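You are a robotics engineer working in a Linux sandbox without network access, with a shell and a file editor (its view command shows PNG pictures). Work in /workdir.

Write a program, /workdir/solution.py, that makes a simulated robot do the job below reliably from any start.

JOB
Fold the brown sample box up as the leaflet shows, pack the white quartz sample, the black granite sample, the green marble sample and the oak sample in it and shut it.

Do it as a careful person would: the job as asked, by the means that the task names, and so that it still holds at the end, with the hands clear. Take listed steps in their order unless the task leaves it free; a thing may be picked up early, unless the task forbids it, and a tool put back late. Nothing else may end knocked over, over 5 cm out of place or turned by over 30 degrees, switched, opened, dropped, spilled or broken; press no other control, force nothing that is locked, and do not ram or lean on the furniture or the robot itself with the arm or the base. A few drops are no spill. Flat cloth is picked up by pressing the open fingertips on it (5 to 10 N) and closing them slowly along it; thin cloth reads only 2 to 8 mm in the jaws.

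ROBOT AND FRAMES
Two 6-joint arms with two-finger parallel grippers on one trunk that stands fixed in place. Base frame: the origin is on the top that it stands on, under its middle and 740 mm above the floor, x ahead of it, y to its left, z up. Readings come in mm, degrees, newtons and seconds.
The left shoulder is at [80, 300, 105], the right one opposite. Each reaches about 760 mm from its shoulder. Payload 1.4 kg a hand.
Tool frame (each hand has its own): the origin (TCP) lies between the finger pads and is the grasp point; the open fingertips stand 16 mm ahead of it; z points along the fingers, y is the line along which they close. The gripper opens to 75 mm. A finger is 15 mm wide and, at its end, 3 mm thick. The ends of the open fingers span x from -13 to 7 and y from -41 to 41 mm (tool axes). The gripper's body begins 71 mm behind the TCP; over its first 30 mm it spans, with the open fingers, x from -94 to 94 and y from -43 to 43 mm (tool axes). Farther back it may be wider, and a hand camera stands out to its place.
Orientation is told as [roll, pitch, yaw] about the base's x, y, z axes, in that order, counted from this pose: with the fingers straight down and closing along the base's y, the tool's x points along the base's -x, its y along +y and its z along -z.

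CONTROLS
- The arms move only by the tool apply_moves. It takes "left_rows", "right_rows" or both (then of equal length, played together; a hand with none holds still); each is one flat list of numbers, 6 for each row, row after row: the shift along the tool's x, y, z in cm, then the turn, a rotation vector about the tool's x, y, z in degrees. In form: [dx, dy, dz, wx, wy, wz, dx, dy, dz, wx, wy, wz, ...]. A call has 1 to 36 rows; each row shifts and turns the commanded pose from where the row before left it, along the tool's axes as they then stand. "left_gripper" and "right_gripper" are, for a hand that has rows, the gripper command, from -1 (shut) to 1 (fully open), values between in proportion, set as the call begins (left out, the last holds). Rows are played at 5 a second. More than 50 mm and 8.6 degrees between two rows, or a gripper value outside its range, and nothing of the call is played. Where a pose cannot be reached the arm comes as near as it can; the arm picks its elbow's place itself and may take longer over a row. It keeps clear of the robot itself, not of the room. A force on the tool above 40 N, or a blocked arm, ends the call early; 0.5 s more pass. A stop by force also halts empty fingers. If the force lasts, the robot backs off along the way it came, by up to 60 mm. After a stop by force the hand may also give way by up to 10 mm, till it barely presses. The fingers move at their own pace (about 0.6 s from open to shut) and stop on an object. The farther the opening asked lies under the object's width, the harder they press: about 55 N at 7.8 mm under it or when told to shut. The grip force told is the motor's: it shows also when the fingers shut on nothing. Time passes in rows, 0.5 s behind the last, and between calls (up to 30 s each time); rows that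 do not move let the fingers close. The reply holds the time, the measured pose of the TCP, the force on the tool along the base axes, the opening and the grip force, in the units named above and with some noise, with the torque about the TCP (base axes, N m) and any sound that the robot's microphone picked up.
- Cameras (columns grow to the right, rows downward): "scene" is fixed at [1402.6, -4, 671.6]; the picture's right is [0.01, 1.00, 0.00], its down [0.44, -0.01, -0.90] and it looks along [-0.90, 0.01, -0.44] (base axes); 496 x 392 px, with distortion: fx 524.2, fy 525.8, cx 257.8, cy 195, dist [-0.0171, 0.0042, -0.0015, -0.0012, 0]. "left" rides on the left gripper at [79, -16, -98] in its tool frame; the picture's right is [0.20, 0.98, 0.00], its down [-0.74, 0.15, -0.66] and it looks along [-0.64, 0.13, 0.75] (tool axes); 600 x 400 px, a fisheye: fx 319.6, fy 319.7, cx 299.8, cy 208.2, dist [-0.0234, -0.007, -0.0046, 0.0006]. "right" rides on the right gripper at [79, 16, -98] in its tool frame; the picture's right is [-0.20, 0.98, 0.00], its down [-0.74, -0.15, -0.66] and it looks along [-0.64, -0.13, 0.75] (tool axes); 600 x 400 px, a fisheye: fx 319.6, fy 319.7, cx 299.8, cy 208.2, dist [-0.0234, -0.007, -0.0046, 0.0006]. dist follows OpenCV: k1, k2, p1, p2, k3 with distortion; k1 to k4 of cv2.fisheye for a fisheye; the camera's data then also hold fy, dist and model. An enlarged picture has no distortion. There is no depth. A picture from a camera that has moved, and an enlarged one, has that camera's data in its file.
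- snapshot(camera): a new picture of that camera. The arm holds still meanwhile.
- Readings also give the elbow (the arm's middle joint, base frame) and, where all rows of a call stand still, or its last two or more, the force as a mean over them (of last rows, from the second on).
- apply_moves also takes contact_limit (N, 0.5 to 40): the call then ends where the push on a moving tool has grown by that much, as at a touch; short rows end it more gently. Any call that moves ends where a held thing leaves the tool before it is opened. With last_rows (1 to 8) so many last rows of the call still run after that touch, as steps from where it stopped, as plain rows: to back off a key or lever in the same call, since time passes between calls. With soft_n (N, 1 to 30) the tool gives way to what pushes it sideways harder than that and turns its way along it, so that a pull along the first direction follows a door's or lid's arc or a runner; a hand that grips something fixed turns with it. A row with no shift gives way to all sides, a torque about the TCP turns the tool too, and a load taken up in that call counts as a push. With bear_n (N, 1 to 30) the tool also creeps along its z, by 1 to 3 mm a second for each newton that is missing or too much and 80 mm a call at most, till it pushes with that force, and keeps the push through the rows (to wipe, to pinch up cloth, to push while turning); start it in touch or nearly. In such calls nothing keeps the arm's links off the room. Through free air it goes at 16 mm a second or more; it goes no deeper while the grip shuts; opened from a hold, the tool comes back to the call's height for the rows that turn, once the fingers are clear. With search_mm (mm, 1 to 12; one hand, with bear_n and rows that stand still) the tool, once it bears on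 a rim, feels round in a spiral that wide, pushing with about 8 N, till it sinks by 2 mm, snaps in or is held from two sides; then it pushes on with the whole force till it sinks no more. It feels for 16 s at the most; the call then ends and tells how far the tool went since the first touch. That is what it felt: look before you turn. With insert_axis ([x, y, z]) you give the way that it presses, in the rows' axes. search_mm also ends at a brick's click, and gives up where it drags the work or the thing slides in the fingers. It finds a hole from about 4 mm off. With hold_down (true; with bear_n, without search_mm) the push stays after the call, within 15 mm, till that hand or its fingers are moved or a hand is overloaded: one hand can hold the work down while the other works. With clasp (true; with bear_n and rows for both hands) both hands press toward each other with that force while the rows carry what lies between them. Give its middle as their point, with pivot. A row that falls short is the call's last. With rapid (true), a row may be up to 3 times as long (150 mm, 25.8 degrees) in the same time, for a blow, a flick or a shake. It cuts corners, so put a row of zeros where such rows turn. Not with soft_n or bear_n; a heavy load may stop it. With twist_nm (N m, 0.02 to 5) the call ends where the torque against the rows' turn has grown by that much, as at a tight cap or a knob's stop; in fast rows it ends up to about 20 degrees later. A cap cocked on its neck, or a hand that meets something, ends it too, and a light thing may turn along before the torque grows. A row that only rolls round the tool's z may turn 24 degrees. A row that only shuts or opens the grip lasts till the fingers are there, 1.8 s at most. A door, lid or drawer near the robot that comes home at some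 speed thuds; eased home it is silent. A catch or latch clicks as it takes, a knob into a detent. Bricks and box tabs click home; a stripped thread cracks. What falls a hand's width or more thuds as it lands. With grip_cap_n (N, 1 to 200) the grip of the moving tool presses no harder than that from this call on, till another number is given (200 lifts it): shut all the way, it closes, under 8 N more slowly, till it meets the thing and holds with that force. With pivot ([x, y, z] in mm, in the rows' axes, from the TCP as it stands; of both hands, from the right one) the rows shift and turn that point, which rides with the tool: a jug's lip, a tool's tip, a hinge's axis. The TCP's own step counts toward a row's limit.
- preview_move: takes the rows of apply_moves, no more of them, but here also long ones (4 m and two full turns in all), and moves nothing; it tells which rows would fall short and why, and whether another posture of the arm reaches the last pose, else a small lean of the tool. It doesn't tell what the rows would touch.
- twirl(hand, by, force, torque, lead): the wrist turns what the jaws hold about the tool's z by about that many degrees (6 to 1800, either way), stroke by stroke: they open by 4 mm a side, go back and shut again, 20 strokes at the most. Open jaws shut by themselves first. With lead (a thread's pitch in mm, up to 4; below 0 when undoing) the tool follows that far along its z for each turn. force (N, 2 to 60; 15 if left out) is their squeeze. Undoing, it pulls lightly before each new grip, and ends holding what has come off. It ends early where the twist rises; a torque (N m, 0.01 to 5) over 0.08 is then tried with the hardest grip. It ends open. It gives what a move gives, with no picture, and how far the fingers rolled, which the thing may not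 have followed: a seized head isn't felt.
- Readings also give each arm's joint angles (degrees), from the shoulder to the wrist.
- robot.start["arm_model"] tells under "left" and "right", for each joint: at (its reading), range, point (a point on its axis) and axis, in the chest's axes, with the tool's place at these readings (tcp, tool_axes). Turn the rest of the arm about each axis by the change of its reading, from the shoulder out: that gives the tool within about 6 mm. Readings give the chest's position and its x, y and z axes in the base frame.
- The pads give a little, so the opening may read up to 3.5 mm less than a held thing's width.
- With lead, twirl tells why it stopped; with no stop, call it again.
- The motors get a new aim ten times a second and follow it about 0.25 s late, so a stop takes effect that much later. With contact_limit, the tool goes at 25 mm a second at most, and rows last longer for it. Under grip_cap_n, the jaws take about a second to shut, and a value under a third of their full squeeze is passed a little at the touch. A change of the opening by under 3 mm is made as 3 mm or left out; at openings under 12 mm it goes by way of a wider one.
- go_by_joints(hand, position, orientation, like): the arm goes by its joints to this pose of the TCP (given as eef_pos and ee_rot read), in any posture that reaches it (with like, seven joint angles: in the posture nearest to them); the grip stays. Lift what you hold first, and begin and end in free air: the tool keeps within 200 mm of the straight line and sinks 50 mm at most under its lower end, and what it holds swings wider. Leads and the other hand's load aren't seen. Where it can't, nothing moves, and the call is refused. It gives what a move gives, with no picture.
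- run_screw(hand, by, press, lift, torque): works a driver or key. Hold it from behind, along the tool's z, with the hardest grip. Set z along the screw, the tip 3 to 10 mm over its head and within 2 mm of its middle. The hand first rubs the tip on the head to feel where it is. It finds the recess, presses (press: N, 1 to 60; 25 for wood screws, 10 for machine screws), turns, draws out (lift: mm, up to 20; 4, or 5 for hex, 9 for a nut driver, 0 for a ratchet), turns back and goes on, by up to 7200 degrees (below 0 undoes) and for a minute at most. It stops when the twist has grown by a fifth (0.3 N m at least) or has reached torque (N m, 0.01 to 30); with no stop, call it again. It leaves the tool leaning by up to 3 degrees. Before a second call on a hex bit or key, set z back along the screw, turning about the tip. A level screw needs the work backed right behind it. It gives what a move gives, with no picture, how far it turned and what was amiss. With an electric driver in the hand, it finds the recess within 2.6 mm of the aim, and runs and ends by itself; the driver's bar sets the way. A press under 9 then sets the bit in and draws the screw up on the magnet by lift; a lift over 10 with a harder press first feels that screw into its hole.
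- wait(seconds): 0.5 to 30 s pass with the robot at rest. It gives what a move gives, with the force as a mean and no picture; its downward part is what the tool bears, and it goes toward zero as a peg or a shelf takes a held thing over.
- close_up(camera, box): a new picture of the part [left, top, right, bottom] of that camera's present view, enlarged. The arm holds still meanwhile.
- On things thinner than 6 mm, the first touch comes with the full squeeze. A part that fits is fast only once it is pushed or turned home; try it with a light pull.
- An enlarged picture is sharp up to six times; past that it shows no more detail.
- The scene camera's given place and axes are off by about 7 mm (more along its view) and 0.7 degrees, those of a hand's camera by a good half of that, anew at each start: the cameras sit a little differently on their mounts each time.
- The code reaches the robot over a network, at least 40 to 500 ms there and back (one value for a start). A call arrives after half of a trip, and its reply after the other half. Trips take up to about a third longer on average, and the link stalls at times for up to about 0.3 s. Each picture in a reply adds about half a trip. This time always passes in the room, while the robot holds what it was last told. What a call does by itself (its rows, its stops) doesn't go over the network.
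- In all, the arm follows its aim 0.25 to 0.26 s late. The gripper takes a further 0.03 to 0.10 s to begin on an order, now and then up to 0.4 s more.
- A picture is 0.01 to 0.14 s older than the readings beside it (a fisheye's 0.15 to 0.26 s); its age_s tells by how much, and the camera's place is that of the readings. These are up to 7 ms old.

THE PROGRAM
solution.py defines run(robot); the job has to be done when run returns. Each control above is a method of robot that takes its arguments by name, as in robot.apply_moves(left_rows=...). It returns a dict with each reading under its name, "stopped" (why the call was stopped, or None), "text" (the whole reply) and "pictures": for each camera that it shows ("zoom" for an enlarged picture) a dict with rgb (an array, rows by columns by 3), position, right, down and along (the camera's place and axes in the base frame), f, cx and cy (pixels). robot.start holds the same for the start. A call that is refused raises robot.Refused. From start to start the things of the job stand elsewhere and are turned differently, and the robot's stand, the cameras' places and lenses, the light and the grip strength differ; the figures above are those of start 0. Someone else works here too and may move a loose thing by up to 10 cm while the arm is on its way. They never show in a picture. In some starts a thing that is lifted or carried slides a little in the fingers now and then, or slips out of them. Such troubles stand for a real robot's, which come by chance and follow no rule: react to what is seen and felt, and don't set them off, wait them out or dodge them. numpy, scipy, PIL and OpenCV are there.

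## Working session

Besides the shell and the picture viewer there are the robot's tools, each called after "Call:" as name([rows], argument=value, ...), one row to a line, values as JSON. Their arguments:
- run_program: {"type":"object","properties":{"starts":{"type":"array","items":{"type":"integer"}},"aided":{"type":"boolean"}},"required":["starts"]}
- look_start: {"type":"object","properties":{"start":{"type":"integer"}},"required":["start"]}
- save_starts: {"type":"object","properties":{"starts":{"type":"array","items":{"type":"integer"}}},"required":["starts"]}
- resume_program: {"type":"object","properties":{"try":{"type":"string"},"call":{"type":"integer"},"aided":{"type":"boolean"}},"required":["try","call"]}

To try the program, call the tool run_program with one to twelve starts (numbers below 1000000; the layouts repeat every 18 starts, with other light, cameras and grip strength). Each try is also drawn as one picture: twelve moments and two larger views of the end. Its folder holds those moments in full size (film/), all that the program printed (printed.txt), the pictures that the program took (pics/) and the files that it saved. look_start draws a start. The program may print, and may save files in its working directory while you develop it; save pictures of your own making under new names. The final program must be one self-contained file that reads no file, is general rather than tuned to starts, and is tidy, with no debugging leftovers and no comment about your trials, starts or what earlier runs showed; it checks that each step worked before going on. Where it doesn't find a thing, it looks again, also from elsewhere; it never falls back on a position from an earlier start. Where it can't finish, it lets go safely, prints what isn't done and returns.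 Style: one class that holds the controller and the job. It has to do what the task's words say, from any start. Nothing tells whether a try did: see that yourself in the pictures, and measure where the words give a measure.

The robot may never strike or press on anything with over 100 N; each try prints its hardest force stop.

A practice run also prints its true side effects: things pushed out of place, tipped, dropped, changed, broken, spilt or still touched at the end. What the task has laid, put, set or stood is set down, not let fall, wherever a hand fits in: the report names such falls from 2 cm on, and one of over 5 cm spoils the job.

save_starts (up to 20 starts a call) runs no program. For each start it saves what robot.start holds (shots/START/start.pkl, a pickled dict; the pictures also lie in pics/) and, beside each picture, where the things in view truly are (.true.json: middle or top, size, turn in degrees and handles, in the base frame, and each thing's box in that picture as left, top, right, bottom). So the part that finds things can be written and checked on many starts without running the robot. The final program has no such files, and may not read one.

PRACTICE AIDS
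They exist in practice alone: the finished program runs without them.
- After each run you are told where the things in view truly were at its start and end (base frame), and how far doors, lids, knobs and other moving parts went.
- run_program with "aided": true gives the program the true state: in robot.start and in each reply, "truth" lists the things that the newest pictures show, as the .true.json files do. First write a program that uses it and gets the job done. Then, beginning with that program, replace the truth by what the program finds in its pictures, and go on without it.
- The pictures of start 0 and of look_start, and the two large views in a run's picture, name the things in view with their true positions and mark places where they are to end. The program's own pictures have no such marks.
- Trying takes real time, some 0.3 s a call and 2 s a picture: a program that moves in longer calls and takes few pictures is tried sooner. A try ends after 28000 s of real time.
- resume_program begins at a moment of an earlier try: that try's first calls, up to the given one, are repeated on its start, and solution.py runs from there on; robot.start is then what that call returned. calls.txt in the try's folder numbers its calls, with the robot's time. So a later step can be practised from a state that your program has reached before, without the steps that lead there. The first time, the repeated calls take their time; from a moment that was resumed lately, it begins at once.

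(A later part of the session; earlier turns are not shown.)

```bash
cd /workdir; cat src/g_fold.py
```

```text
    # -------------------------------------------------------------------------------- working on the box

    def work(self, *aims, mm=30., still=0):
        """Takes the working hand through aims in the box's frame, while the other one holds the box."""
        if self.rehearsal is not None:
            self.rehearsal += aims
            return
        ways = {self.worker: [self.in_room(aim._replace(tip=aim.tip + self.level * UP)) for aim in aims]}
        if self.holding:
            ways[OTHER[self.worker]] = [bearing(self.holding, aim.push) for aim in ways[self.worker]]
        self.move(ways, mm, still)

    def pause(self, seconds):
        if self.rehearsal is None:
            self.call('wait', seconds=seconds)

    def height_reached(self):
        return 0. if self.rehearsal is not None else self.pose(self.worker)[0][2] - self.level

    def meets_push(self):
        push = self.aim[self.worker].push if self.rehearsal is None else None
        return push is None or self.felt(self.worker) @ push > .4 * push @ push

    def land(self, aim):
        """Sets the working hand down on the table. Its heights then count from where it has felt the table."""
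        self.work(raised(aim, 20), raised(aim, 8), raised(aim, 2), raised(aim, -5))
        self.level = self.height_reached()

    def has_sample(self):
        return abs(self.jaws(self.worker) - SAMPLE) < 5

    def hold_lid(self, angle, force):
        if self.rehearsal is None:
            aim = self.in_room(behind_lid(0, 90, angle, push=-force * UP))
            self.holding = aim._replace(axes=self.holding.axes)

    # -------------------------------------------------------------------------------- the manoeuvres
    # They are written in the box's frame. A style is one way to hold the hand for them.

    def riding(self, aim, way):
        """The aims of a hand that rides along with the box through these places."""
        aims = self.in_box(carried(aim, *frame_of(way)))._replace(jaws=np.full(len(way), aim.jaws))
        return [picked(aims, index) for index in range(len(way))]

    def arrive(self, goal, doubts):
        if self.rehearsal is None:
            self.place = np.array(goal)
            self.doubt(PLACE, doubts)

    def drag(self, way, y, heading, side):
        """Slides the flat blank with the fingertips pressed on it. They slip a little, so they go farther than it is to."""
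        touch, shifts = Aim(np.array([0, y, CARD]), tool(heading, 20, heading + side)), (way - way[0]) * [1, 1, 0] @ frame_of(way[0])[0]
        aheads = np.gradient(shifts, axis=0) / (length(np.gradient(shifts, axis=0))[:, None] + .1)
        end = touch._replace(tip=touch.tip + 1.1 * shifts[-1] + 6 * aheads[-1])
        self.work(raised(touch, 75))
        self.work(raised(touch, 20), raised(touch, 6), touch, touch._replace(push=-9 * UP))
        self.work(*[touch._replace(tip=touch.tip + 1.1 * shift, push=3.5 * ahead - 9 * UP) for shift, ahead in zip(shifts, aheads)],
                  end._replace(push=3.5 * aheads[-1] - 9 * UP), mm=8, still=1)
        self.work(end._replace(push=-6 * UP), end, raised(end, 10), raised(end, 75))
        self.arrive(way[-1], 2 * [5 + length(shifts[-1]) / 8] + [3])

    def carry(self, way, wall, along, lean):
        """Slides the box over the table by one of its walls."""
        opened, aims = on_wall(wall, along, lean, 32), self.riding(on_wall(wall, along, lean), way)
        self.work(raised(opened, 50))
        self.work(opened, mm=15)
        self.work(aims[0], still=3)
        self.work(*aims[1:], mm=18)
        opened = self.riding(opened, way)[-1]
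        self.work(opened, still=2)
        self.work(raised(opened, 50))
        self.arrive(way[-1], (6, 6, 3))

    def catch_edge(self, at, edge):
        """Slides the back of the shut fingers over the table and presses it on the card's edge."""
        self.land(at(edge + 12, 0, 0, -7))
        self.work(at(edge + 12, 0, 0, -7, (0, -4)), at(edge + 2, 0, 0, -7, (-4.5, -4)),
                  at(edge, 0, 0, -7, (-7, -4)), at(edge, 0, 0, -7, (-7, -2)))

    def fold_side(self, sign, flip, y):
        """Lifts a side by the fingers' friction on its edge and bends it far beyond square. Where it slips off,
        it stays a little raised, so that a fingertip gets under it."""
        at = across(sign * HALF * EX + y * EY, sign * EX, flip)
        self.work(at(WALL + 12, 65, 0, -7))
        if self.angles[f'{NAME[sign]} side'] < 55:
            for _ in range(4):
                self.catch_edge(at, WALL)
                self.work(swept(at, 14, -7, 7, 4.3), swept(at, 22, -7, 7, 4.7), swept(at, 34, -5, 6, 5.3), mm=3)
                if self.meets_push():
                    break
                self.work(at(WALL - 4, 28, 0, -7, (-2, 0)), at(WALL + 12, 32, 0, -7), mm=12)
            else:
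                raise RuntimeError('the side slips off the finger')
            self.work(swept(at, 46, -3, 4.5, 5.3), swept(at, 60, 0, 3, 5.3), mm=4)
        else:
            self.work(at(WALL + 12, 28, 0))
        self.work(at(16, 34, 0, 0, (-5, 0)), at(-7, 35, 0, 4, (-4, -1)), at(-22, 31, 0, 8, (-4.5, -2)), at(-29.5, 25.5, 0, 8, (-4, -2.7)), mm=6)
        self.pause(8)
        self.work(at(-23, 40, 0, 8), at(20, 60, 0, 4), at(30, 80, 0))

    def nudge_side(self, sign, flip):
        at = across(sign * HALF * EX, sign * EX, flip)
        self.work(at(35, 80, 0))
        self.work(at(35, 36, 0), at(6, 36, 0), at(6, 36, 0, 0, (-1, 0)), at(30, 45, 0), at(30, 80, 0), mm=10)

    def fold_ear(self, sign, end):
        """Sweeps an ear round with one finger, pinches it toward its side wall, and sets that wall upright again.
        The finger leans so as to push low down: a push on the ear's top would tip the wall in and jam the ear."""
        crease, out, on = np.array([sign * HALF, end * EAR_CREASE, 0.]), sign * EX, end * EY

        def at(x, y, high=30., jaws=46., lean=0., push=ZERO):
            return by_finger(crease + out * x + on * (y + 6) + high * UP, tool(90 * end, lean, 90 - 90 * sign), jaws, sign * end, push)

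        def round_at(angle):
            (c, s), inward, upward = cos_sin(angle), np.clip(angle / 45 - 1, 0, 1), np.clip(angle / 90 - .5, 0, 1)
            return at(7 + 5 * inward - (46 - 6 * inward) * s, (45 - 9 * inward) * c + 1.5, 20 + 10 * upward, 46, 18 - 18 * upward,
                      -1.5 * (out * c + on * s) * np.clip(angle / 30, 0, 1))

        first = min(self.angles[f'{NAME[sign]} {END[end]} ear'] - 32, 40)
        self.work(raised(round_at(first), 58))
        self.work(*map(round_at, np.linspace(first, 135, 12)), mm=9)
        self.work(at(-22, -38, jaws=24), mm=10, still=2)
        self.work(at(-5, -40, jaws=8)._replace(jaws=5 if end > 0 else 12), mm=10, still=5)
        self.work(at(-26, -25), at(-26, -25, 62), at(-24, -48, 62), at(-24, -48, 36), at(-44, -48, 36), at(-44, -48, 80), mm=12)

    def crease_top(self, flip):
        """Bends the inner wall up by its edge and back over the front wall, which creases the wall's top."""
        at, edge = across(-HALF * EY, -EY, flip), -HALF - FRONT_END
        self.work(at(edge + 12, 65, 0, -7))
        self.catch_edge(at, edge)
        for far, high, lean, push in ((98, 14, -7, (-7, 0)), (90, 33, -7, (-7, 0)), (75, 49, -7, (-6.5, -1.5)), (58, 52, -5, (-6, -2.5))):
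            self.work(at(far, high, 0, lean, push), mm=4)
        for bend, push in ((95, (-4.5, -3)), (110, (-3.5, -3.5)), (125, (-2.5, -4))):
            far, high = on_strip(12, bend, 35)
            self.work(at(far + 3, high, 0, 0, push), mm=6)
        self.pause(6)
        self.work(at(48, 62, 0), at(88, 70, 0), at(93, 90, 0), mm=12)

    def raise_front(self, flip):
        """Takes the front wall up by the inner wall, which stands on it."""
        at = across(-HALF * EY, -EY, flip)
        first, bend = self.angles['front wall'], self.angles['wall top'] + self.angles['inner wall']

        def held(wall, strip, jaws=0., force=0.):
            (c, s), (far, high) = cos_sin(wall), 26 * np.array(cos_sin(strip))
            return at(WALL * c + far, WALL * s + high + CARD / 2, jaws, 0, (-force * s, force * c), 0)

        self.work(raised(held(first, first + bend, 44), 50))
        self.work(held(first, first + bend, 44), mm=15)
        self.work(held(first, 90), still=3)
        for angle in np.linspace(first, 90, 7)[1:]:
            self.work(held(angle, 90, 0, 4), mm=8)
        self.pause(5)
        self.work(held(70, 90, 0, 2), held(45, 90), mm=10)
        self.work(held(45, 95, 44), still=2)
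        self.work(raised(held(45, 95, 44), 45))

    def lock_front(self, flip):
        """Rolls the inner wall over the ears with one finger, pinches it to the front wall and draws its tabs home."""
        at = across(-HALF * EY + 12 * tool(90 * flip - 90)[:, 0], -EY, flip)
        first, bend = self.angles['front wall'], self.angles['wall top'] + self.angles['inner wall']

        def inner(far, high, jaws=52, push=(0, 0)):
            return at(far, high, jaws, 0, push, -1)

        def astride(high, jaws, down=0):
            return at(-3.3 - max(jaws - 12, 0) / 2, high, jaws, 0, (0, -down), 0)

        if first < 80 or bend < 150:
            far, high = on_strip(first, bend, 33)
            self.work(inner(far + 25, 110))
            self.work(inner(far + 25, high), mm=15)
            self.work(inner(far, high), mm=8)
            for wall, more, push in ((38, 58, (-1, 0)), (55, 62, (-1, 0)), (70, 66, (-1, -.5)), (85, 72, (-1, -1.5)),
                                     (88, 88, (0, -4)), (88, 104, (0, -5)), (88, 118, (.5, -5))):
                if wall > min(first + 5, 86):
                    self.work(inner(*on_strip(wall, max(more, bend + 5), 37), push=push), mm=6)
            self.work(inner(-36, 30, 46, (0, -7)), mm=5)
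            self.work(inner(-30, 26, 38, (0, -8)), mm=5)
        else:
            self.work(astride(85, 38))
        for _ in range(4):
            for high, jaws, down in ((22, 24, 4), (22, 12, 4), (10, 24, 2)):
                self.work(astride(np.clip(self.height_reached() - 13, high, 32), jaws, down), mm=15, still=2)
            if self.height_reached() < 18:
                break
        else:
            raise RuntimeError('the inner wall does not come down')
        self.work(astride(8, 18), still=2)
        self.work(astride(8, 12), still=2)
        for self.squeeze in (16, 8, 12, 8, 12):
            if self.heard.count('click') > 1:
                break
            self.work(astride(20, 16), still=1)
            self.work(astride(20, 0), still=6)
            if self.heard.count('click') < 2:
                self.work(astride(10, 0, 14), astride(10, 0), mm=4)
            self.work(astride(8, 16), still=2)
        self.squeeze, top = FULL_GRIP, Aim(np.array([0, 5.5 - HALF, WALL + 2]), tool(90 * flip - 90))
        self.work(astride(8, 26), still=1)
        self.work(astride(80, 26), mm=15)
        self.work(raised(top, 30), still=2)
        self.work(raised(top, 8), top, top._replace(push=-17 * UP), mm=8)
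        self.work(raised(top, 5), raised(top, 45))
        if self.rehearsal is None and not self.locked:
            raise RuntimeError('the tabs have not clicked home')

    def raise_back(self, way, lean):
        """Tips the box back by its front wall. That creases the back wall, which then holds the lid up."""
        grip = partial(on_wall, FRONT, way, lean)
        self.work(raised(grip(36), 50))
        self.work(grip(36), mm=15)
        self.work(grip(), still=3)
        self.work(*[raised(grip(tilt=tilt), -3) for tilt in range(10, 91, 10)], mm=12)
        self.pause(8)
        self.work(*[raised(grip(tilt=tilt), -1) for tilt in range(75, -1, -15)], mm=15)
        self.work(grip(36), still=2)
        self.work(raised(grip(36), 50))

    def roll_wing(self, sign, slant):
        """Takes a wing of the raised lid between the fingers and rolls it up."""
        back, lid = self.angles['back wall'], self.angles['lid']
        high, (c_slant, s_slant) = max(back, 44 - lid), cos_sin(slant)

        def at(back, angle, jaws=0., twist=0.):
            (origin, along, inward), (c, s) = on_lid(back, lid), cos_sin(angle)
            out = sign * EX * c + inward * s
            return Aim(origin + along * (226 - LID_CREASE) + sign * WING_CREASE * EX + 23 * out,
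                       fingers(-along * c_slant - out * s_slant, -out), jaws, ZERO, -sign * twist * along)

        first = np.clip(self.angles[f'{NAME[sign]} lid wing'], 0, 60)
        self.work(drawn_back(at(back, first, 40), 55))
        self.work(at(back, first, 40), mm=15)
        self.work(at(back, first), still=3)
        self.work(at(high, first), *[at(high, angle, twist=.15) for angle in np.linspace(first, 130, 7)[1:]])
        self.pause(3)
        self.work(at(high, 110), at(high, 90), at(back, 76))
        self.work(at(back, 76, 24), still=2)
        self.work(drawn_back(at(back, 76, 24), 55))

    def roll_flap(self, way, slant):
        """Rolls the lid's flap up. It is left short of square: its spring is what keeps the lid shut."""
        back, lid, (c_slant, s_slant) = self.angles['back wall'], self.angles['lid'], cos_sin(slant)

        def at(back, angle, jaws=0., twist=0.):
            (origin, along, inward), (c, s) = on_lid(back, lid), cos_sin(angle)
            out = along * c + inward * s
            return Aim(origin + along * (FLAP_CREASE - LID_CREASE) + 14 * out - 5 * way * EX,
                       fingers(-out * c_slant - way * EX * s_slant, -way * EX), jaws, ZERO, twist * EX)

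        first = np.clip(self.angles['lid flap'], 0, 45)
        self.work(drawn_back(at(back, first, 40), 55))
        self.work(at(back, first, 40), mm=15)
        self.work(at(back, first), still=3)
        self.work(*[at(back + t * (4 - lid - back), first + t * (112 - first), twist=.15) for t in np.linspace(0, 1, 9)[1:]], mm=15)
        self.pause(8)
        self.work(at(9 - lid, 85), at(20 - lid, 65))
        self.work(at(20 - lid, 60, 44), still=2)
        self.work(drawn_back(at(24 - lid, 58, 44), 55))

    def press_wing(self, sign, heading, lean):
        """Presses a wing flat onto the lid, so that it springs back to a little more than square."""
        axes = tool(heading, lean, 90 - 90 * sign)

        def at(far, high, inward=0., down=0.):
            return Aim(np.array([sign * (WING_CREASE + far), 205, high]), axes, 0., np.array([-sign * inward, 0, -down]))

        self.work(at(40, 75))
        self.work(at(40, 22))
        self.work(at(10, 25, 1), at(-5, 27, 4), at(-20, 23, 4, 1), mm=7, still=2)
        self.work(at(-26, 15, 3, 3), at(-27, 7, 1, 6), mm=5)
        self.pause(2)
        self.work(at(-15, 30), at(10, 75), mm=12)

    def set_down(self, held):
        """Sets the sample down, and lets go of it once it has felt that the sample stands."""
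        held = held._replace(jaws=0.)
        self.work(raised(held, 62))
        self.work(raised(held, 22), raised(held, 8), raised(held, 3), raised(held, -1.5), mm=15)
        if self.rehearsal is None:
            if not self.has_sample() or self.height_reached() > held.tip[2] + 16:
                raise RuntimeError('the sample does not stand in its place')
            self.carrying = None
        self.work(held._replace(jaws=54), still=2)
        self.work(raised(held, 70)._replace(jaws=54))

    def put_in(self, slot, heading, lean):
        self.set_down(Aim(np.array([*slot, CARD + GRIP_HEIGHT]), tool(heading, lean, heading + 180)))

    def fold_lid(self, heading):
        """Creases the lid. That takes a push which would slide the box, unless the other hand holds it."""
        way = lid_way(heading, self.angles, 48)
        self.work(way[0])
        self.work(*way[1:8], mm=20)
        self.work(*way[8:], mm=12)
        self.pause(2)
        self.work(behind_lid(heading, 90, 20), behind_lid(heading, 65, 20, 118), behind_lid(heading, 45, 15, 130, 25),
                  behind_lid(heading, 45, 15, 170, 45), mm=20)

    def shut_lid(self, heading, toward_front, x):
        """Bends the flap in while the other hand, which holds the lid ajar, lowers it."""
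        axes = tool(heading, 50, toward_front)

        def at(lid, angle, far, force=0., off=0.):
            (origin, along, inward), (c, s) = on_lid(90, lid), cos_sin(angle)
            out, into = along * c + inward * s, inward * c - along * s
            return Aim(origin + along * (FLAP_CREASE - LID_CREASE) + far * out - (4 + off) * into + x * EX, axes, 0., force * into)

        ajar = AJAR['lid']
        self.work(at(ajar, 60, 28, off=25))
        self.work(at(ajar, 60, 28), at(ajar, 80, 28, 2), at(ajar, 106, 28, 3.5), mm=8)
        self.hold_lid(78, 2)
        self.work(at(78, 104, 22, 4), mm=6)
        self.hold_lid(80, 2)
        self.work(at(78, 104, 16, off=30), mm=10)
        self.hold_lid(86, 3)
        self.work(raised(drawn_back(at(78, 104, 16, off=30), 30), 20))

    def press_lid(self, flip):
        """Presses with one finger on the lid and one on the front wall, which leaves the lid flush."""
        at = across(-HALF * EY, -EY, flip)
        self.work(at(-2, 100, 24))
        self.work(at(-2, 62, 24), at(-2, WALL + 3, 24), at(-2, WALL + 1, 24, 0, (0, -5)), mm=8)
        self.work(at(-2, 60, 24), at(-2, 100, 24))
```

```bash
cd /workdir; cat src/b_box.py
```

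```text
# ------------------------------------------------------------------------------------ the box

CARD = 3.
HALF, WALL = 76.5, 48.                  # the floor's half width between creases; the walls' height
EAR_CREASE, TOP_CREASE, INNER_CREASE = 73.2, -124.5, -131.2
LID_CREASE, FLAP_CREASE, WING_CREASE = 124.5, 267.7, 71.8
FRONT_END, TAB_END, FLAP_END = -175.5, -178.7, 307.
NAME, END = {-1: 'left', 1: 'right'}, {-1: 'front', 1: 'back'}
FRONT = -90
Panel = namedtuple('Panel', 'parent crease outward outline')


def mirrored(half):
    return half + [(-x, y) for x, y in reversed(half)]


def flat_panels():
    """Each panel of the flat blank: what it hangs on, a point of that crease, its way outward, its outline."""
    panels = {
        'floor': Panel(None, None, None, mirrored([(HALF, -HALF), (HALF, HALF)])),
        'front wall': Panel('floor', (0, -HALF), -EY, mirrored([(75.5, TOP_CREASE), (75.5, -HALF)])),
        'wall top': Panel('front wall', (0, TOP_CREASE), -EY, mirrored([(72.5, INNER_CREASE), (72.5, TOP_CREASE)])),
        'inner wall': Panel('wall top', (0, INNER_CREASE), -EY, mirrored([
            (26, FRONT_END), (26, TAB_END), (58, TAB_END), (58, FRONT_END), (71.7, FRONT_END), (71.7, INNER_CREASE)])),
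        'back wall': Panel('floor', (0, HALF), EY, mirrored([(75.5, HALF), (75.5, LID_CREASE)])),
        'lid': Panel('back wall', (0, LID_CREASE), EY, mirrored([(WING_CREASE, LID_CREASE), (WING_CREASE, FLAP_CREASE)])),
        'lid flap': Panel('lid', (0, FLAP_CREASE), EY, mirrored([(66, FLAP_CREASE), (55, FLAP_END)]))}
    for sign, name in NAME.items():
        def outline(*points):
            return [(sign * x, y) for x, y in points[::sign]]

        side = f'{name} side'
        panels[side] = Panel('floor', (sign * HALF, 0), sign * EX, outline(
            (HALF, -EAR_CREASE), (124.3, -EAR_CREASE), (124.3, EAR_CREASE), (HALF, EAR_CREASE)))
        panels[f'{name} front ear'] = Panel(side, (0, -EAR_CREASE), -EY, outline(
            (78.5, -131.7), (111, -131.7), (122.4, -113), (122.4, -EAR_CREASE), (78.5, -EAR_CREASE)))
        panels[f'{name} back ear'] = Panel(side, (0, EAR_CREASE), EY, outline(
            (78.5, EAR_CREASE), (122.4, EAR_CREASE), (122.4, 110), (113, 129.3), (78.5, 129.3)))
        panels[f'{name} lid wing'] = Panel('lid', (sign * WING_CREASE, 0), sign * EX, outline(
            (WING_CREASE, 131.5), (84, 134), (101, 152), (111, 176), (111, 245), (WING_CREASE, 259)))
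    return panels


PANELS = flat_panels()
CREASES = [name for name in PANELS if name != 'floor']
POINT_OWNERS = [name for name, panel in PANELS.items() for _ in range(2 * len(panel.outline) + 1)]
LOCKED = {'front wall': 90, 'wall top': 85, 'inner wall': 95,
          **{f'{name} {part}': 89 for name in NAME.values() for part in ('side', 'front ear')}}

LAID_OUT, AJAR = {'back wall': 0, 'lid': 0}, {'back wall': 90, 'lid': 64}


def hangs_on(name, creases):
    return name in creases or name != 'floor' and hangs_on(PANELS[name].parent, creases)


LID_PANELS = [name for name in PANELS if hangs_on(name, ['back wall'])]


def folded(angles):
    """For each panel the turn and the shift that take it from the flat blank to its place in the box's frame."""
    places = {'floor': (np.eye(3), ZERO)}
    for name in CREASES:
        panel = PANELS[name]
        point = np.array([*panel.crease, CARD / 2])
        turn = turn_by(angles[name] * np.array([panel.outward[1], -panel.outward[0], 0]))
        axes, shift = places[panel.parent]
        places[name] = axes @ turn, axes @ (point - turn @ point) + shift
    return places


def card_points(angles):
    """Points spread over the card: where they lie on the flat blank, and where they are in the box's frame."""
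    flat, places = [], folded(angles)
    for name, panel in PANELS.items():
        corners = np.array([(x, y, CARD / 2) for x, y in panel.outline])
        flat.append(np.vstack([corners, (corners + np.roll(corners, 1, 0)) / 2, corners.mean(0)]))
    return np.vstack(flat), np.vstack([points @ places[name][0].T + places[name][1] for name, points in zip(PANELS, flat)])


def on_strip(wall, bend, along):
    """How far out and how high a point on the outside of the inner wall is, from the front wall's crease."""
    parts = np.array([(WALL, wall), (TOP_CREASE - INNER_CREASE, wall + min(bend, 90)), (along, wall + bend), (CARD / 2, wall + bend - 90)])
    c, s = cos_sin(parts[:, 1])
    return parts[:, 0] @ c, parts[:, 0] @ s + CARD / 2


def on_lid(back, lid):
    """For these angles of the back wall and the lid: the middle of the lid's crease, and the ways along and into it."""
    c, s = cos_sin(back)
    origin = np.array([0, HALF + WALL * c, CARD / 2 + WALL * s])
    c, s = cos_sin(back + lid)
    return origin, np.array([0, c, s]), np.array([0, -s, c])


def gap_to_box(middles, radii, angles, names=PANELS):
    """The least gap between balls, given in the box's frame, and these panels."""
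    places, gaps = folded(angles), []
    for name in names:
        axes, shift = places[name]
        outline = np.array(PANELS[name].outline)
        flat = (middles - shift) @ axes
        beyond = flat - np.clip(flat, [*outline.min(0), 0], [*outline.max(0), CARD])
        gaps.append((length(beyond) - radii).min(-1))
    return np.min(gaps, 0)


# A pose of the fingertips, with the force and the torque (N m) that they exert and the opening of the jaws.
Aim = namedtuple('Aim', 'tip axes jaws push twist', defaults=[0., ZERO, ZERO])


def raised(aim, by):
    return Aim(aim.tip + by * UP, aim.axes, aim.jaws)


def drawn_back(aim, by):
    return Aim(aim.tip - by * aim.axes[:, 2], aim.axes, aim.jaws)


def by_finger(point, axes, jaws, finger, push=ZERO):
    """The aim that puts the pad of one finger (1 or -1 along the tool's y) on a point."""
    lever = axes[:, 1] * finger * jaws / 2
    return Aim(point - lever, axes, jaws, push, np.cross(lever, push) / 1000)


def across(point, outward, flip):
    """Makes aims for jaws that close across a crease, by the place of one finger's pad (1: the outer finger)."""
    azimuth = azimuth_of(outward)

    def aim(far, high, jaws, lean=0., push=(0, 0), finger=1):
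        return by_finger(point + far * outward + high * UP, tool(azimuth + 90 * flip, lean, azimuth), jaws,
                         -flip * finger, push[0] * outward + push[1] * UP)
    return aim


def swept(at, angle, lean, along, lift):
    """The aim of shut fingers on the edge of a side at this angle, that push along the side and lift it."""
    c, s = cos_sin(angle)
    return at((WALL - 3) * c + 1.5 * s + 3, WALL * s * (1 - .2 * s ** 2), 0, lean, (-along * c - lift * s, lift * c - along * s))


def on_wall(wall, way, lean, jaws=0., tilt=0.):
    """The grip on the wall that lies toward the azimuth `wall`, with the box tipped back by `tilt`."""
    turn, hinge, along = turn_by(-tilt * EX), HALF * EY, wall + 90 * way
    tip = toward(wall) * (HALF + jaws / 4 if wall != FRONT else HALF - CARD) + 15 * toward(along) + 22 * UP
    return Aim(hinge + turn @ (tip - hinge), turn @ tool(along + 180, lean, along), jaws)


def behind_lid(heading, back, lid, far=105., off=2., push=ZERO):
    """The aim of a finger on the lid's outside."""
    origin, along, inward = on_lid(back, lid)
    return Aim(origin + far * along - off * inward, tool(heading, np.interp(back + lid, [100, 160], [36, 25]), 90), 0., push)


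def stacked(aims):
    return Aim(*(np.array(field, float) for field in zip(*aims)))


def picked(aims, index):
    return Aim(*(field[index] for field in aims))


def carried(aim, axes, origin):
    """Aims that are given in a frame, told in the frame outside."""
    def turned(vectors):
        return dot(axes, vectors[..., None, :])

    return Aim(turned(aim.tip) + origin, axes @ aim.axes, aim.jaws, turned(aim.push), turned(aim.twist))


def frame_of(place):
    """Axes and origin of a thing that stands at (x, y, yaw), or of a stack of them."""
    place = np.asarray(place, float)
    x = toward(place[..., 2])
    return np.stack([x, toward(place[..., 2] + 90), UP + 0 * x], -1), place * [1, 1, 0]


def shift_to(place, start):
    shift = np.asarray(place) - start
    shift[..., 2] = wrap(shift[..., 2])
    return shift


def apart(places, place):
    """How far the box's walls have to go between places."""
    return length(shift_to(places, place) * [1, 1, 2.])


def bulk(hand, aim):
    """How far an aim is from the joints' limits, and the arm's balls, as it stands and as it is asked to."""
    joints = joints_for(hand, aim)
    asked = bent(hand, np.nan_to_num(joints), aim.push, aim.twist)
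    strain = 4 * (MOST_TRAIL - abs(np.nan_to_num(asked - joints))).min(-1)
    return np.min([spare(joints), spare(asked), strain], 0), balls(hand, joints, aim.jaws), balls(hand, asked, aim.jaws)


def clear_of_box(aims, angles, names=PANELS):
    """The least gap between the box and either hand at these aims, leaving out the very fingertips."""
    kept = BULK[FIRST_HAND:, 3] != -6
    return np.min([gap_to_box(hand_balls(hand, aims.tip, aims.axes, aims.jaws)[..., kept, :], RADII[FIRST_HAND:][kept], angles, names)
                   for hand in HANDS], 0)


def presses(points, force, angles, high=2.):
    """Ways [way, aim] for a hand to hold the card down at one of these points."""
    aims = [Aim(np.array([*point, high]), tool(heading, lean, to), 0., -force * UP) for point in points
            for heading in range(0, 360, 45) for lean in (12, 26, 38) for to in range(0, 360, 45)]
    ways = stacked([stacked([raised(aim, 92 - high * .9), raised(aim, 8), raised(aim, -2), aim]) for aim in aims])
    return picked(ways, clear_of_box(ways, angles)[:, -1] > 4)


def lid_way(heading, angles, last):
    """The aims of a finger that gets behind the lid, raises the back wall by it and bends the lid over to this angle."""
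    back, lid = angles['back wall'], min(angles['lid'], last - 10)
    approach = ((185, 5), (160, 22), (135, 14)) if back + lid < 40 else ((135, 45), (130, 28), (125, 14))
    return ([behind_lid(heading, back, lid, far, off) for far, off in approach]
            + [behind_lid(heading, back + t * (90 - back), lid, 130 - 12 * t, 10 - 8 * t) for t in np.linspace(.2, 1, 5)]
            + [behind_lid(heading, 90, angle, push=-UP * angle / 70) for angle in np.linspace(lid, last, 7)[1:]])


def lid_lifts(angles):
    """Ways [way, aim] to hold the lid ajar."""
    return stacked([stacked(lid_way(heading, angles, AJAR['lid'])) for heading in (0, 180)])


def bearing(hold, push):
    """A hold that also bears against the other hand's push, as far as its own pressure lets it."""
    return hold._replace(push=hold.push + push * [1, 1, 0] * hold.push[..., 2:] / 20)


def drawn_in(hand, outward):
    """A hand held high and near its foot, swung outward by this angle."""
    azimuth = SIDE[hand] * outward
    return Aim(FOOT[hand] * [1, 1, 0] + 235 * toward(azimuth) + 235 * UP, tool(azimuth, 24, azimuth + 180), 75.)


REST = {hand: drawn_in(hand, 25) for hand in HANDS}

# ------------------------------------------------------------------------------------ the samples

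SAMPLE, SAMPLE_HEIGHT, TRAY_FLOOR, GRIP_HEIGHT = 45., 20., 4., 6.
SLOTS = {'white quartz': (-30, 32), 'black granite': (30, 32), 'green marble': (-30, -26), 'oak': (30, -26)}
PICK_LEANS = (-12, 0, 12, 24)

# ------------------------------------------------------------------------------------ the table

LEAST, FAIR, ENOUGH, AMPLE = 3., 9., 14., 40.                 # room to make do with, to stay for, to plan with, of no more use
BERTH = 28.                                                   # what the sliding box should keep between itself and other things
REGRIP = 10.                                                  # what a new grip on the box costs, in strides of PLACES
CELL = 10.
CELLS = np.stack(np.meshgrid(np.arange(-300, 901, CELL), np.arange(-800, 801, CELL), 0., indexing='ij'), -1)[:, :, 0]
LOW_THINGS, TALL_THINGS = 30., 280.                           # how high they are taken to be
MOUNTS = np.array([(0, 0, POLE_FOOT_RADIUS)] + [(60, side * y, radius) for side in (1, -1) for y, radius in ((225, 45), (300, 56), (375, 45))])
PLACES = np.stack(np.meshgrid(np.arange(140, 501, 20.), np.arange(-300, 301, 20.), np.arange(-180, 180, 10.), indexing='ij'), -1)


def distances_to(cells):
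    """For each cell of the table's map, how far it is from the marked cells; below zero within them."""
    if not cells.any():
        return np.full(cells.shape, 999.)
    return CELL * (ndimage.distance_transform_edt(~cells) - ndimage.distance_transform_edt(cells) + cells - .5)


def largest_patch(cells):
    """The largest group of marked cells, with its gaps and bays filled."""
    labels, patch = ndimage.label(ndimage.binary_closing(cells, np.ones((3, 3)), 2))[0], np.zeros(cells.shape, np.uint8)
    if labels.any():
        corners = np.argwhere(labels.T == 1 + np.bincount(labels.ravel())[1:].argmax())
        cv2.fillConvexPoly(patch, cv2.convexHull(corners.astype(np.int32)), 1)
    return patch > 0


def looked_up(field, points):
    index = ((points[..., :2] - CELLS[0, 0, :2]) / CELL + .5).astype(int)
    return field[index[..., 0].clip(0, field.shape[0] - 1), index[..., 1].clip(0, field.shape[1] - 1)]


# A step of the job: the manoeuvre, its styles for each hand, the ways to hold the box for it (from the box's angles),
# the angles that it should leave, each with the least that will do, or None where that is not measured,
# the sample that it needs, and the angles that the hold brings about.
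Step = namedtuple('Step', 'words script styles holds result sample held', defaults=[None, {}])
MOST_TRIES = 5
Plan = namedtuple('Plan', 'step angles aims holds')
Choice = namedtuple('Choice', 'room hand style aims hold')


def is_done(step, angles):
    return all(angles[name] >= least for name, (_, least) in step.result.items() if least is not None)


def either_hand(*choices):
    return dict.fromkeys(HANDS, list(product(*choices)))


def after(angles, step):
    return {**angles, **{name: angle for name, (angle, _) in step.result.items()}}
```

```bash
cd /workdir; cat src/a_geometry.py src/d_motion.py
```

```text
"""Folds a flat mailer box as its leaflet shows, packs four samples in it and shuts it.

Lengths are in mm, angles in degrees, forces in N. Points are in the base frame unless they are said
to be in the box's frame: origin in the middle of its floor, X to its right, Y toward its lid.
"""
import re
from collections import Counter, namedtuple
from contextlib import suppress
from functools import partial, reduce
from itertools import islice, product

import cv2
import numpy as np
from scipy import ndimage, optimize
from scipy.sparse import csgraph, csr_matrix
from scipy.spatial.transform import Rotation

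# ------------------------------------------------------------------------------------ geometry

EX, EY, UP = np.eye(3)
ZERO = np.zeros(3)
DOWN = np.diag([-1., 1., -1.])


def cos_sin(degrees):
    return np.cos(np.radians(degrees)), np.sin(np.radians(degrees))


def wrap(degrees):
    return (degrees + 180) % 360 - 180


def length(vectors):
    return np.sqrt(dot(vectors, vectors))


def dot(a, b):
    return np.einsum('...i,...i', a, b)


def toward(azimuth):
    c, s = cos_sin(azimuth)
    return np.stack([c, s, 0 * c], -1)


def azimuth_of(vector):
    return np.degrees(np.arctan2(vector[..., 1], vector[..., 0]))


def turn_by(vectors):
    if np.ndim(vectors) == 1:
        return cv2.Rodrigues(np.radians(vectors))[0]
    return Rotation.from_rotvec(np.radians(vectors).reshape(-1, 3)).as_matrix().reshape(*vectors.shape, 3)


def turn_of(axes):
    return np.degrees(Rotation.from_matrix(axes).as_rotvec())


def tool(heading, lean=0., lean_to=0.):
    """Axes of a hand that points down, its camera behind `heading`, its wrist leant toward `lean_to`."""
    return turn_by(lean * toward(lean_to + 90)) @ turn_by(heading * UP) @ DOWN


def fingers(along, edge):
    """Axes of a hand whose fingers point `along`, with their straight edge toward `edge`."""
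    x = edge - along * (edge @ along)
    x = x / length(x)
    return np.stack([x, np.cross(along, x), along], 1)


# ------------------------------------------------------------------------------------ the arms

HANDS = ('left', 'right')
OTHER = {'left': 'right', 'right': 'left'}
SIDE = {'left': 1, 'right': -1}
FOOT = {hand: np.array([60., 300. * SIDE[hand], 105.]) for hand in HANDS}
LOW = np.array([-148., -88., 2., -88., -88., -118.])
HIGH = np.array([148., 118., 175., 88., 88., 118.])
STRETCHED = np.array([0., 0., 32., 0., 0., 0.])
STIFFNESS = np.array([80., 80., 80., 10., 10., 10.])          # N m / rad
MOST_TRAIL = np.array([9., 9., 9., 13.5, 13.5, 13.5])         # joints that trail their command by more count as blocked
UPPER_ARM, FOREARM, FOREARM_BEND, WRIST_LINK = 264., 252.24, 13.76, 74.
FULL_GRIP = 200.
TIP = np.array([-3., 0., 16.])                                # the fingertips' middle, from the TCP
WRIST_TO_TIP = np.array([44., 0., 166.3]) + TIP


def links(hand, joints):
    """Origins [..., 5, 3] and axes [..., 5, 3, 3] of foot, upper arm, forearm, wrist and fingertips."""
    swing, q2, q3, q4, q5, q6 = np.moveaxis(joints, -1, 0)
    out, side = toward(swing), toward(swing + 90)

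    def pitched(angle):
        c, s = cos_sin(angle[..., None])
        return np.stack([c * out - s * UP, side, s * out + c * UP], -1)

    foot, upper, fore, wrist = map(pitched, (0 * q2, q2, q2 + q3 - FOREARM_BEND, q2 + q3 + q4))
    (c5, s5), (c6, s6) = cos_sin(q5[..., None]), cos_sin(q6[..., None])
    across = c5 * side - s5 * wrist[..., 2]
    tip = np.stack([c6 * wrist[..., 0] + s6 * across, c6 * across - s6 * wrist[..., 0],
                    c5 * wrist[..., 2] + s5 * side], -1)
    steps = [FOOT[hand] + 0 * out, 20 * out, UPPER_ARM * upper[..., 2],
             FOREARM * fore[..., 2] + WRIST_LINK * wrist[..., 2], tip @ WRIST_TO_TIP]
    return np.cumsum(np.stack(steps, -2), -2), np.stack([foot, upper, fore, wrist, tip], -3)


def forward(hand, joints):
    origins, axes = links(hand, joints)
    return origins[..., 4, :], axes[..., 4, :, :]


def inverse(hand, tip, axes):
    """Joint angles for a pose of the fingertips; not a number where it lies beyond the arm's length."""
    wrist = tip - axes @ WRIST_TO_TIP - FOOT[hand]
    swing = azimuth_of(wrist)
    out, side, x, z = toward(swing), toward(swing + 90), axes[..., 0], axes[..., 2]
    pitch = np.degrees(np.arctan2(dot(z, out), z[..., 2]))
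    pitch = (pitch + 45) % 360 - 45
    c, s = cos_sin(pitch)
    far, high = dot(wrist, out) - WRIST_LINK * s - 20, wrist[..., 2] - WRIST_LINK * c
    cosine = (far ** 2 + high ** 2 - UPPER_ARM ** 2 - FOREARM ** 2) / (2 * UPPER_ARM * FOREARM)
    bend = np.arccos(np.where(abs(cosine) <= 1, cosine, np.nan))
    q2 = np.degrees(np.arctan2(far, high) - np.arctan2(FOREARM * np.sin(bend), UPPER_ARM + FOREARM * np.cos(bend)))
    q3 = np.degrees(bend) + FOREARM_BEND
    level = c[..., None] * out - s[..., None] * UP
    q5 = np.degrees(np.arcsin(np.clip(dot(z, side), -1, 1)))
    q6 = np.degrees(np.arctan2(dot(np.cross(level, x), z), dot(level, x)))
    return np.stack([swing, q2, q3, pitch - q2 - q3, q5, q6], -1)


def joints_for(hand, aim):
    """Joint angles for aims. Where its wrist would bend too far, a hand leans toward its foot: more so high up."""
    joints = inverse(hand, aim.tip, aim.axes)
    lean = np.clip(1.3 * np.nan_to_num(joints[..., 3] - 82), 0, np.interp(aim.tip[..., 2], [45, 75], [2, 15]))
    return inverse(hand, aim.tip, turn_by(lean[..., None] * toward(joints[..., 0] - 90)) @ aim.axes)


def spare(joints):
    """How far the joints are from their limits, and the elbow from being stretched."""
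    return np.nan_to_num(np.minimum(joints - LOW - STRETCHED, HIGH - joints), nan=-99.).min(-1)


def levers(hand, joints):
    """Joint torques (N m) for each newton of push at the fingertips, and for each N m of twist."""
    origins, axes = links(hand, joints)
    points = origins[..., [0, 1, 2, 3, 3, 3], :]
    points[..., 3, :] -= WRIST_LINK * axes[..., 3, :, 2]
    side = axes[..., 0, :, 1]
    about = np.stack([axes[..., 0, :, 2], side, side, side, -axes[..., 3, :, 0], axes[..., 4, :, 2]], -2)
    return np.cross(about, origins[..., 4:, :] - points) / 1000, about


def bent(hand, joints, push, twist):
    """The joint angles to ask for, so that the soft arm stands at `joints` while it pushes and twists."""
    per_push, per_twist = levers(hand, joints)
    return joints + np.degrees((dot(per_push, push[..., None, :]) + dot(per_twist, twist[..., None, :])) / STIFFNESS)


# An arm's bulk as balls: link, middle in that link's axes, radius. The fingers' balls come last.
BULK = np.array(
    [(0, 0, 0, z, 56) for z in (-65, 0)]
    + [(1, 0, 0, z, 42) for z in (60, 115, 170, 220, 264)]
    + [(2, -55 + 55 * t, 0, 25 + 227 * t, 37) for t in np.linspace(0, .85, 6)]
    + [(3, 0, 0, -74, 48)] + [(3, x, 0, 0, 42) for x in (-65, -25, 15)]
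    + [(4, -41, 0, -145, 33)] + [(4, x, y, -102, 24) for x in (-72, -41, -10) for y in (-22, 22)]
    + [(4, 40, -8, -110, 17), (4, 82, -16, -116, 19)]
    + [(4, x, y * (r - 5), z, r) for x, z, r in ((0, -6, 6), (0, -28, 9), (0, -56, 12), (-25, -30, 9), (-52, -58, 12))
       for y in (-1, 1)], float)
RADII = BULK[:, 4]
FIRST_FOREARM, FIRST_WRIST, FIRST_HAND, FIRST_FINGER = 7, 13, 17, len(BULK) - 10
TABLE_WEIGHT = np.where(np.arange(len(BULK)) < FIRST_FINGER, 1, 3)      # fingers have to come close to the table
TABLE_GRACE = np.where(BULK[:, 3] == -6, 99, 0)
POLE_RADIUS, POLE_FOOT_RADIUS, POLE_FOOT_HEIGHT = 28., 50., 95.
KEEP_OFF = np.array([(0, 0, 35, 65)] + [(x, side * y, z, radius) for side in (1, -1)
                                        for x, y, z, radius in ((60, 300, 90, 78), (72, 220, 40, 40), (72, 380, 40, 40))], float)


def hand_balls(hand, tip, axes, jaws):
    """Middles [..., ball, 3] of the balls that make up a hand."""
    local = BULK[FIRST_HAND:, 1:4] * [1, SIDE[hand], 1]
    apart = np.sign(local * EY) * (np.arange(FIRST_HAND, len(BULK)) >= FIRST_FINGER)[:, None] / 2
    return tip[..., None, :] + (local + apart * np.asarray(jaws)[..., None, None]) @ np.swapaxes(axes, -1, -2)


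def balls(hand, joints, jaws):
    """Middles [..., ball, 3] of the balls that make up an arm."""
    origins, axes = links(hand, np.nan_to_num(joints))
    parts = [origins[..., link, None, :] + BULK[BULK[:, 0] == link, 1:4] @ np.swapaxes(axes[..., link, :, :], -1, -2)
             for link in range(4)]
    return np.concatenate(parts + [hand_balls(hand, origins[..., 4, :], axes[..., 4, :, :], jaws)], -2)


def gap_between(a, radii_a, b, radii_b):
    """The least gap between two sets of balls."""
    square = dot(a, a)[..., :, None] + dot(b, b)[..., None, :] - 2 * a @ np.swapaxes(b, -1, -2)
    return (np.sqrt(np.maximum(square, 0)) - radii_a[:, None] - radii_b).min((-1, -2))


def gap_between_arms(a, b):
    return gap_between(a[..., 2:, :], RADII[2:], b[..., 2:, :], RADII[2:])


def gap_to_robot(middles, pole=POLE_RADIUS):
    """An arm's least gap to the camera pole, to the zones that the robot keeps its hands out of, and to its own upper arm."""
    return np.min([(length(middles[..., 2:, :2]) - pole - RADII[2:]).min(-1),
                   gap_between(middles[..., FIRST_WRIST:, :], RADII[FIRST_WRIST:], KEEP_OFF[:, :3], KEEP_OFF[:, 3]),
                   gap_between(middles[..., FIRST_HAND:, :], RADII[FIRST_HAND:] + 4, middles[..., 2:FIRST_FOREARM, :], RADII[2:FIRST_FOREARM])], 0)


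def gap_to_table(middles):
    return ((middles[..., 2] - RADII) * TABLE_WEIGHT + TABLE_GRACE)[..., 2:].min(-1)


class BoxPacker:
    """The controller and the job. A step that fails raises RuntimeError."""

    def __init__(self, robot):
        self.robot = robot
        self.reading = robot.start
        self.offset = {camera: np.zeros(6) for camera in ERRORS}
        self.mount = {hand: ZERO for hand in HANDS}
        self.place, self.angles = np.array([-999., 0, 0]), dict.fromkeys(CREASES, 0.)
        self.doubts = np.diag(FIRST_DOUBTS ** 2)
        self.samples, self.packed, self.carrying = {}, [], None
        self.lenses, self.tray = {}, np.zeros(CELLS.shape[:2], bool)
        self.to_thing = self.to_tall = self.to_void = np.full(CELLS.shape[:2], 999.)
        self.known_rooms = {}
        self.worker, self.holding, self.level, self.rehearsal = None, None, 0., None
        self.sent, self.in_step = {hand: self.read(hand) for hand in HANDS}, set()
        self.aim = {hand: Aim(*self.sent[hand], 75.) for hand in HANDS}
        self.heard, self.squeeze, self.tries = '', FULL_GRIP, Counter()

    # -------------------------------------------------------------------------------- moving

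    def call(self, control, **arguments):
        reply = getattr(self.robot, control)(**arguments)
        if 'left_eef_pos' in reply:
            self.reading = reply
        self.heard += ''.join(line for line in reply['text'].split('\n') if line.startswith('heard'))
        return reply

    @property
    def locked(self):
        return 'click' in self.heard

    def read(self, hand):
        """The fingertips' pose as the motors tell it."""
        axes = Rotation.from_euler('xyz', self.reading[f'{hand}_ee_rot'], degrees=True).as_matrix() @ DOWN
        return np.array(self.reading[f'{hand}_eef_pos'], float) + axes @ TIP, axes

    def joints(self, hand):
        return inverse(hand, *self.read(hand)) + self.offset[hand]

    def pose(self, hand):
        return forward(hand, self.joints(hand))

    def jaws(self, hand):
        return self.reading[f'{hand}_opening']

    def felt(self, hand):
        """The force that the fingertips exert, from how far the soft joints trail their command."""
        joints = inverse(hand, *self.read(hand))
        torque = STIFFNESS * np.radians(inverse(hand, *self.sent[hand]) - joints)
        weight = np.array([1, 1, 1, 4, 4, 4.])
        return np.linalg.lstsq(levers(hand, joints)[0] * weight[:, None], torque * weight, rcond=None)[0]

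    def resync(self, hand):
        """In free air: gives the arm a known command, from which the rows count on, if a stop has left that in doubt."""
        if hand in self.in_step:
            return
        tip, axes = self.read(hand)
        tip = tip + 10 * UP
        with suppress(self.robot.Refused):
            self.call('go_by_joints', hand=hand, position=(tip - axes @ TIP).tolist(),
                      orientation=Rotation.from_matrix(axes @ DOWN).as_euler('xyz', degrees=True).tolist(),
                      like=list(self.reading[f'{hand}_joint angles']))
            self.sent[hand] = tip, axes
            self.in_step.add(hand)
        self.aim[hand] = Aim(*self.pose(hand), self.aim[hand].jaws)

    def move(self, ways, mm=30., still=0):
        """Takes the hands through their lists of aims together, by at most `mm` a row."""
        steps = {hand: [] for hand in ways}
        for index in range(max(map(len, ways.values()))):
            legs = {hand: (self.aim[hand], way[min(index, len(way) - 1)]) for hand, way in ways.items()}
            turns = {hand: turn_of(a.axes.T @ b.axes) for hand, (a, b) in legs.items()}
            count = int(np.ceil(max(max(length(b.tip - a.tip) / mm, length(turns[hand]) / 8, length(b.push - a.push) / 3.5, .5)
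                                    for hand, (a, b) in legs.items())))
            for hand, (a, b) in legs.items():
                steps[hand] += [Aim(a.tip + t * (b.tip - a.tip), a.axes @ turn_by(t * turns[hand]), b.jaws,
                                    a.push + t * (b.push - a.push), a.twist + t * (b.twist - a.twist))
                                for t in np.arange(1, count + 1) / count]
                self.aim[hand] = b
        poses = {}
        for hand, aims in steps.items():
            aims = stacked(aims + aims[-1:] * still)
            joints = joints_for(hand, aims)
            if spare(joints).min() < -8:
                self.aim.update({hand: Aim(*self.pose(hand), self.jaws(hand)) for hand in ways})
                raise RuntimeError(f'the {hand} hand does not reach')
            asked = bent(hand, joints, aims.push, aims.twist) - self.offset[hand]
            poses[hand] = list(zip(*forward(hand, np.clip(asked, LOW + 1, HIGH - 1))))
        self.play(poses)

    def play(self, poses):
        """Sends poses as rows. The jaws get the opening of the hands' last aims."""
        index, count = 0, len(next(iter(poses.values())))
        while index < count:
            rows, reached = {hand: [] for hand in poses}, []
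            while index < count and len(reached) < 36:
                shifts, turns = {}, {}
                for hand in poses:
                    (tip, axes), (next_tip, next_axes) = self.sent[hand], poses[hand][index]
                    shifts[hand] = (next_tip - next_axes @ TIP - tip + axes @ TIP) @ axes
                    turns[hand] = turn_of(axes.T @ next_axes)
                parts = 1 + int(max(max(length(shifts[hand]) / 49, length(turns[hand]) / 8.5) for hand in poses))
                for hand in poses:
                    tip, axes = self.sent[hand]
                    rows[hand] += [*(shifts[hand] / parts / 10), *(turns[hand] / parts)]
                    next_axes = axes @ turn_by(turns[hand] / parts)
                    self.sent[hand] = tip + axes @ shifts[hand] / parts + (next_axes - axes) @ TIP, next_axes
                reached.append(index)
                index += parts == 1
            reply = self.call('apply_moves', grip_cap_n=self.squeeze,
                              **{f'{hand}_rows': np.round(rows[hand], 4).tolist() for hand in poses},
                              **{f'{hand}_gripper': float(np.clip(self.aim[hand].jaws / 37.5 - 1, -1, 1)) for hand in poses})
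            trouble = reply['stopped'] or 'short by' in reply['text'] and 'a move fell short'
            if trouble:
                self.sent, self.in_step = {hand: self.read(hand) for hand in HANDS}, set()
                if 'left the tool' not in trouble or self.carrying:
                    self.aim = {hand: Aim(*self.pose(hand), self.aim[hand].jaws) for hand in HANDS}
                    raise RuntimeError(trouble)
                index = reached[int(re.search(r'row (\d+)|$', trouble).group(1) or len(reached)) - 1]
```

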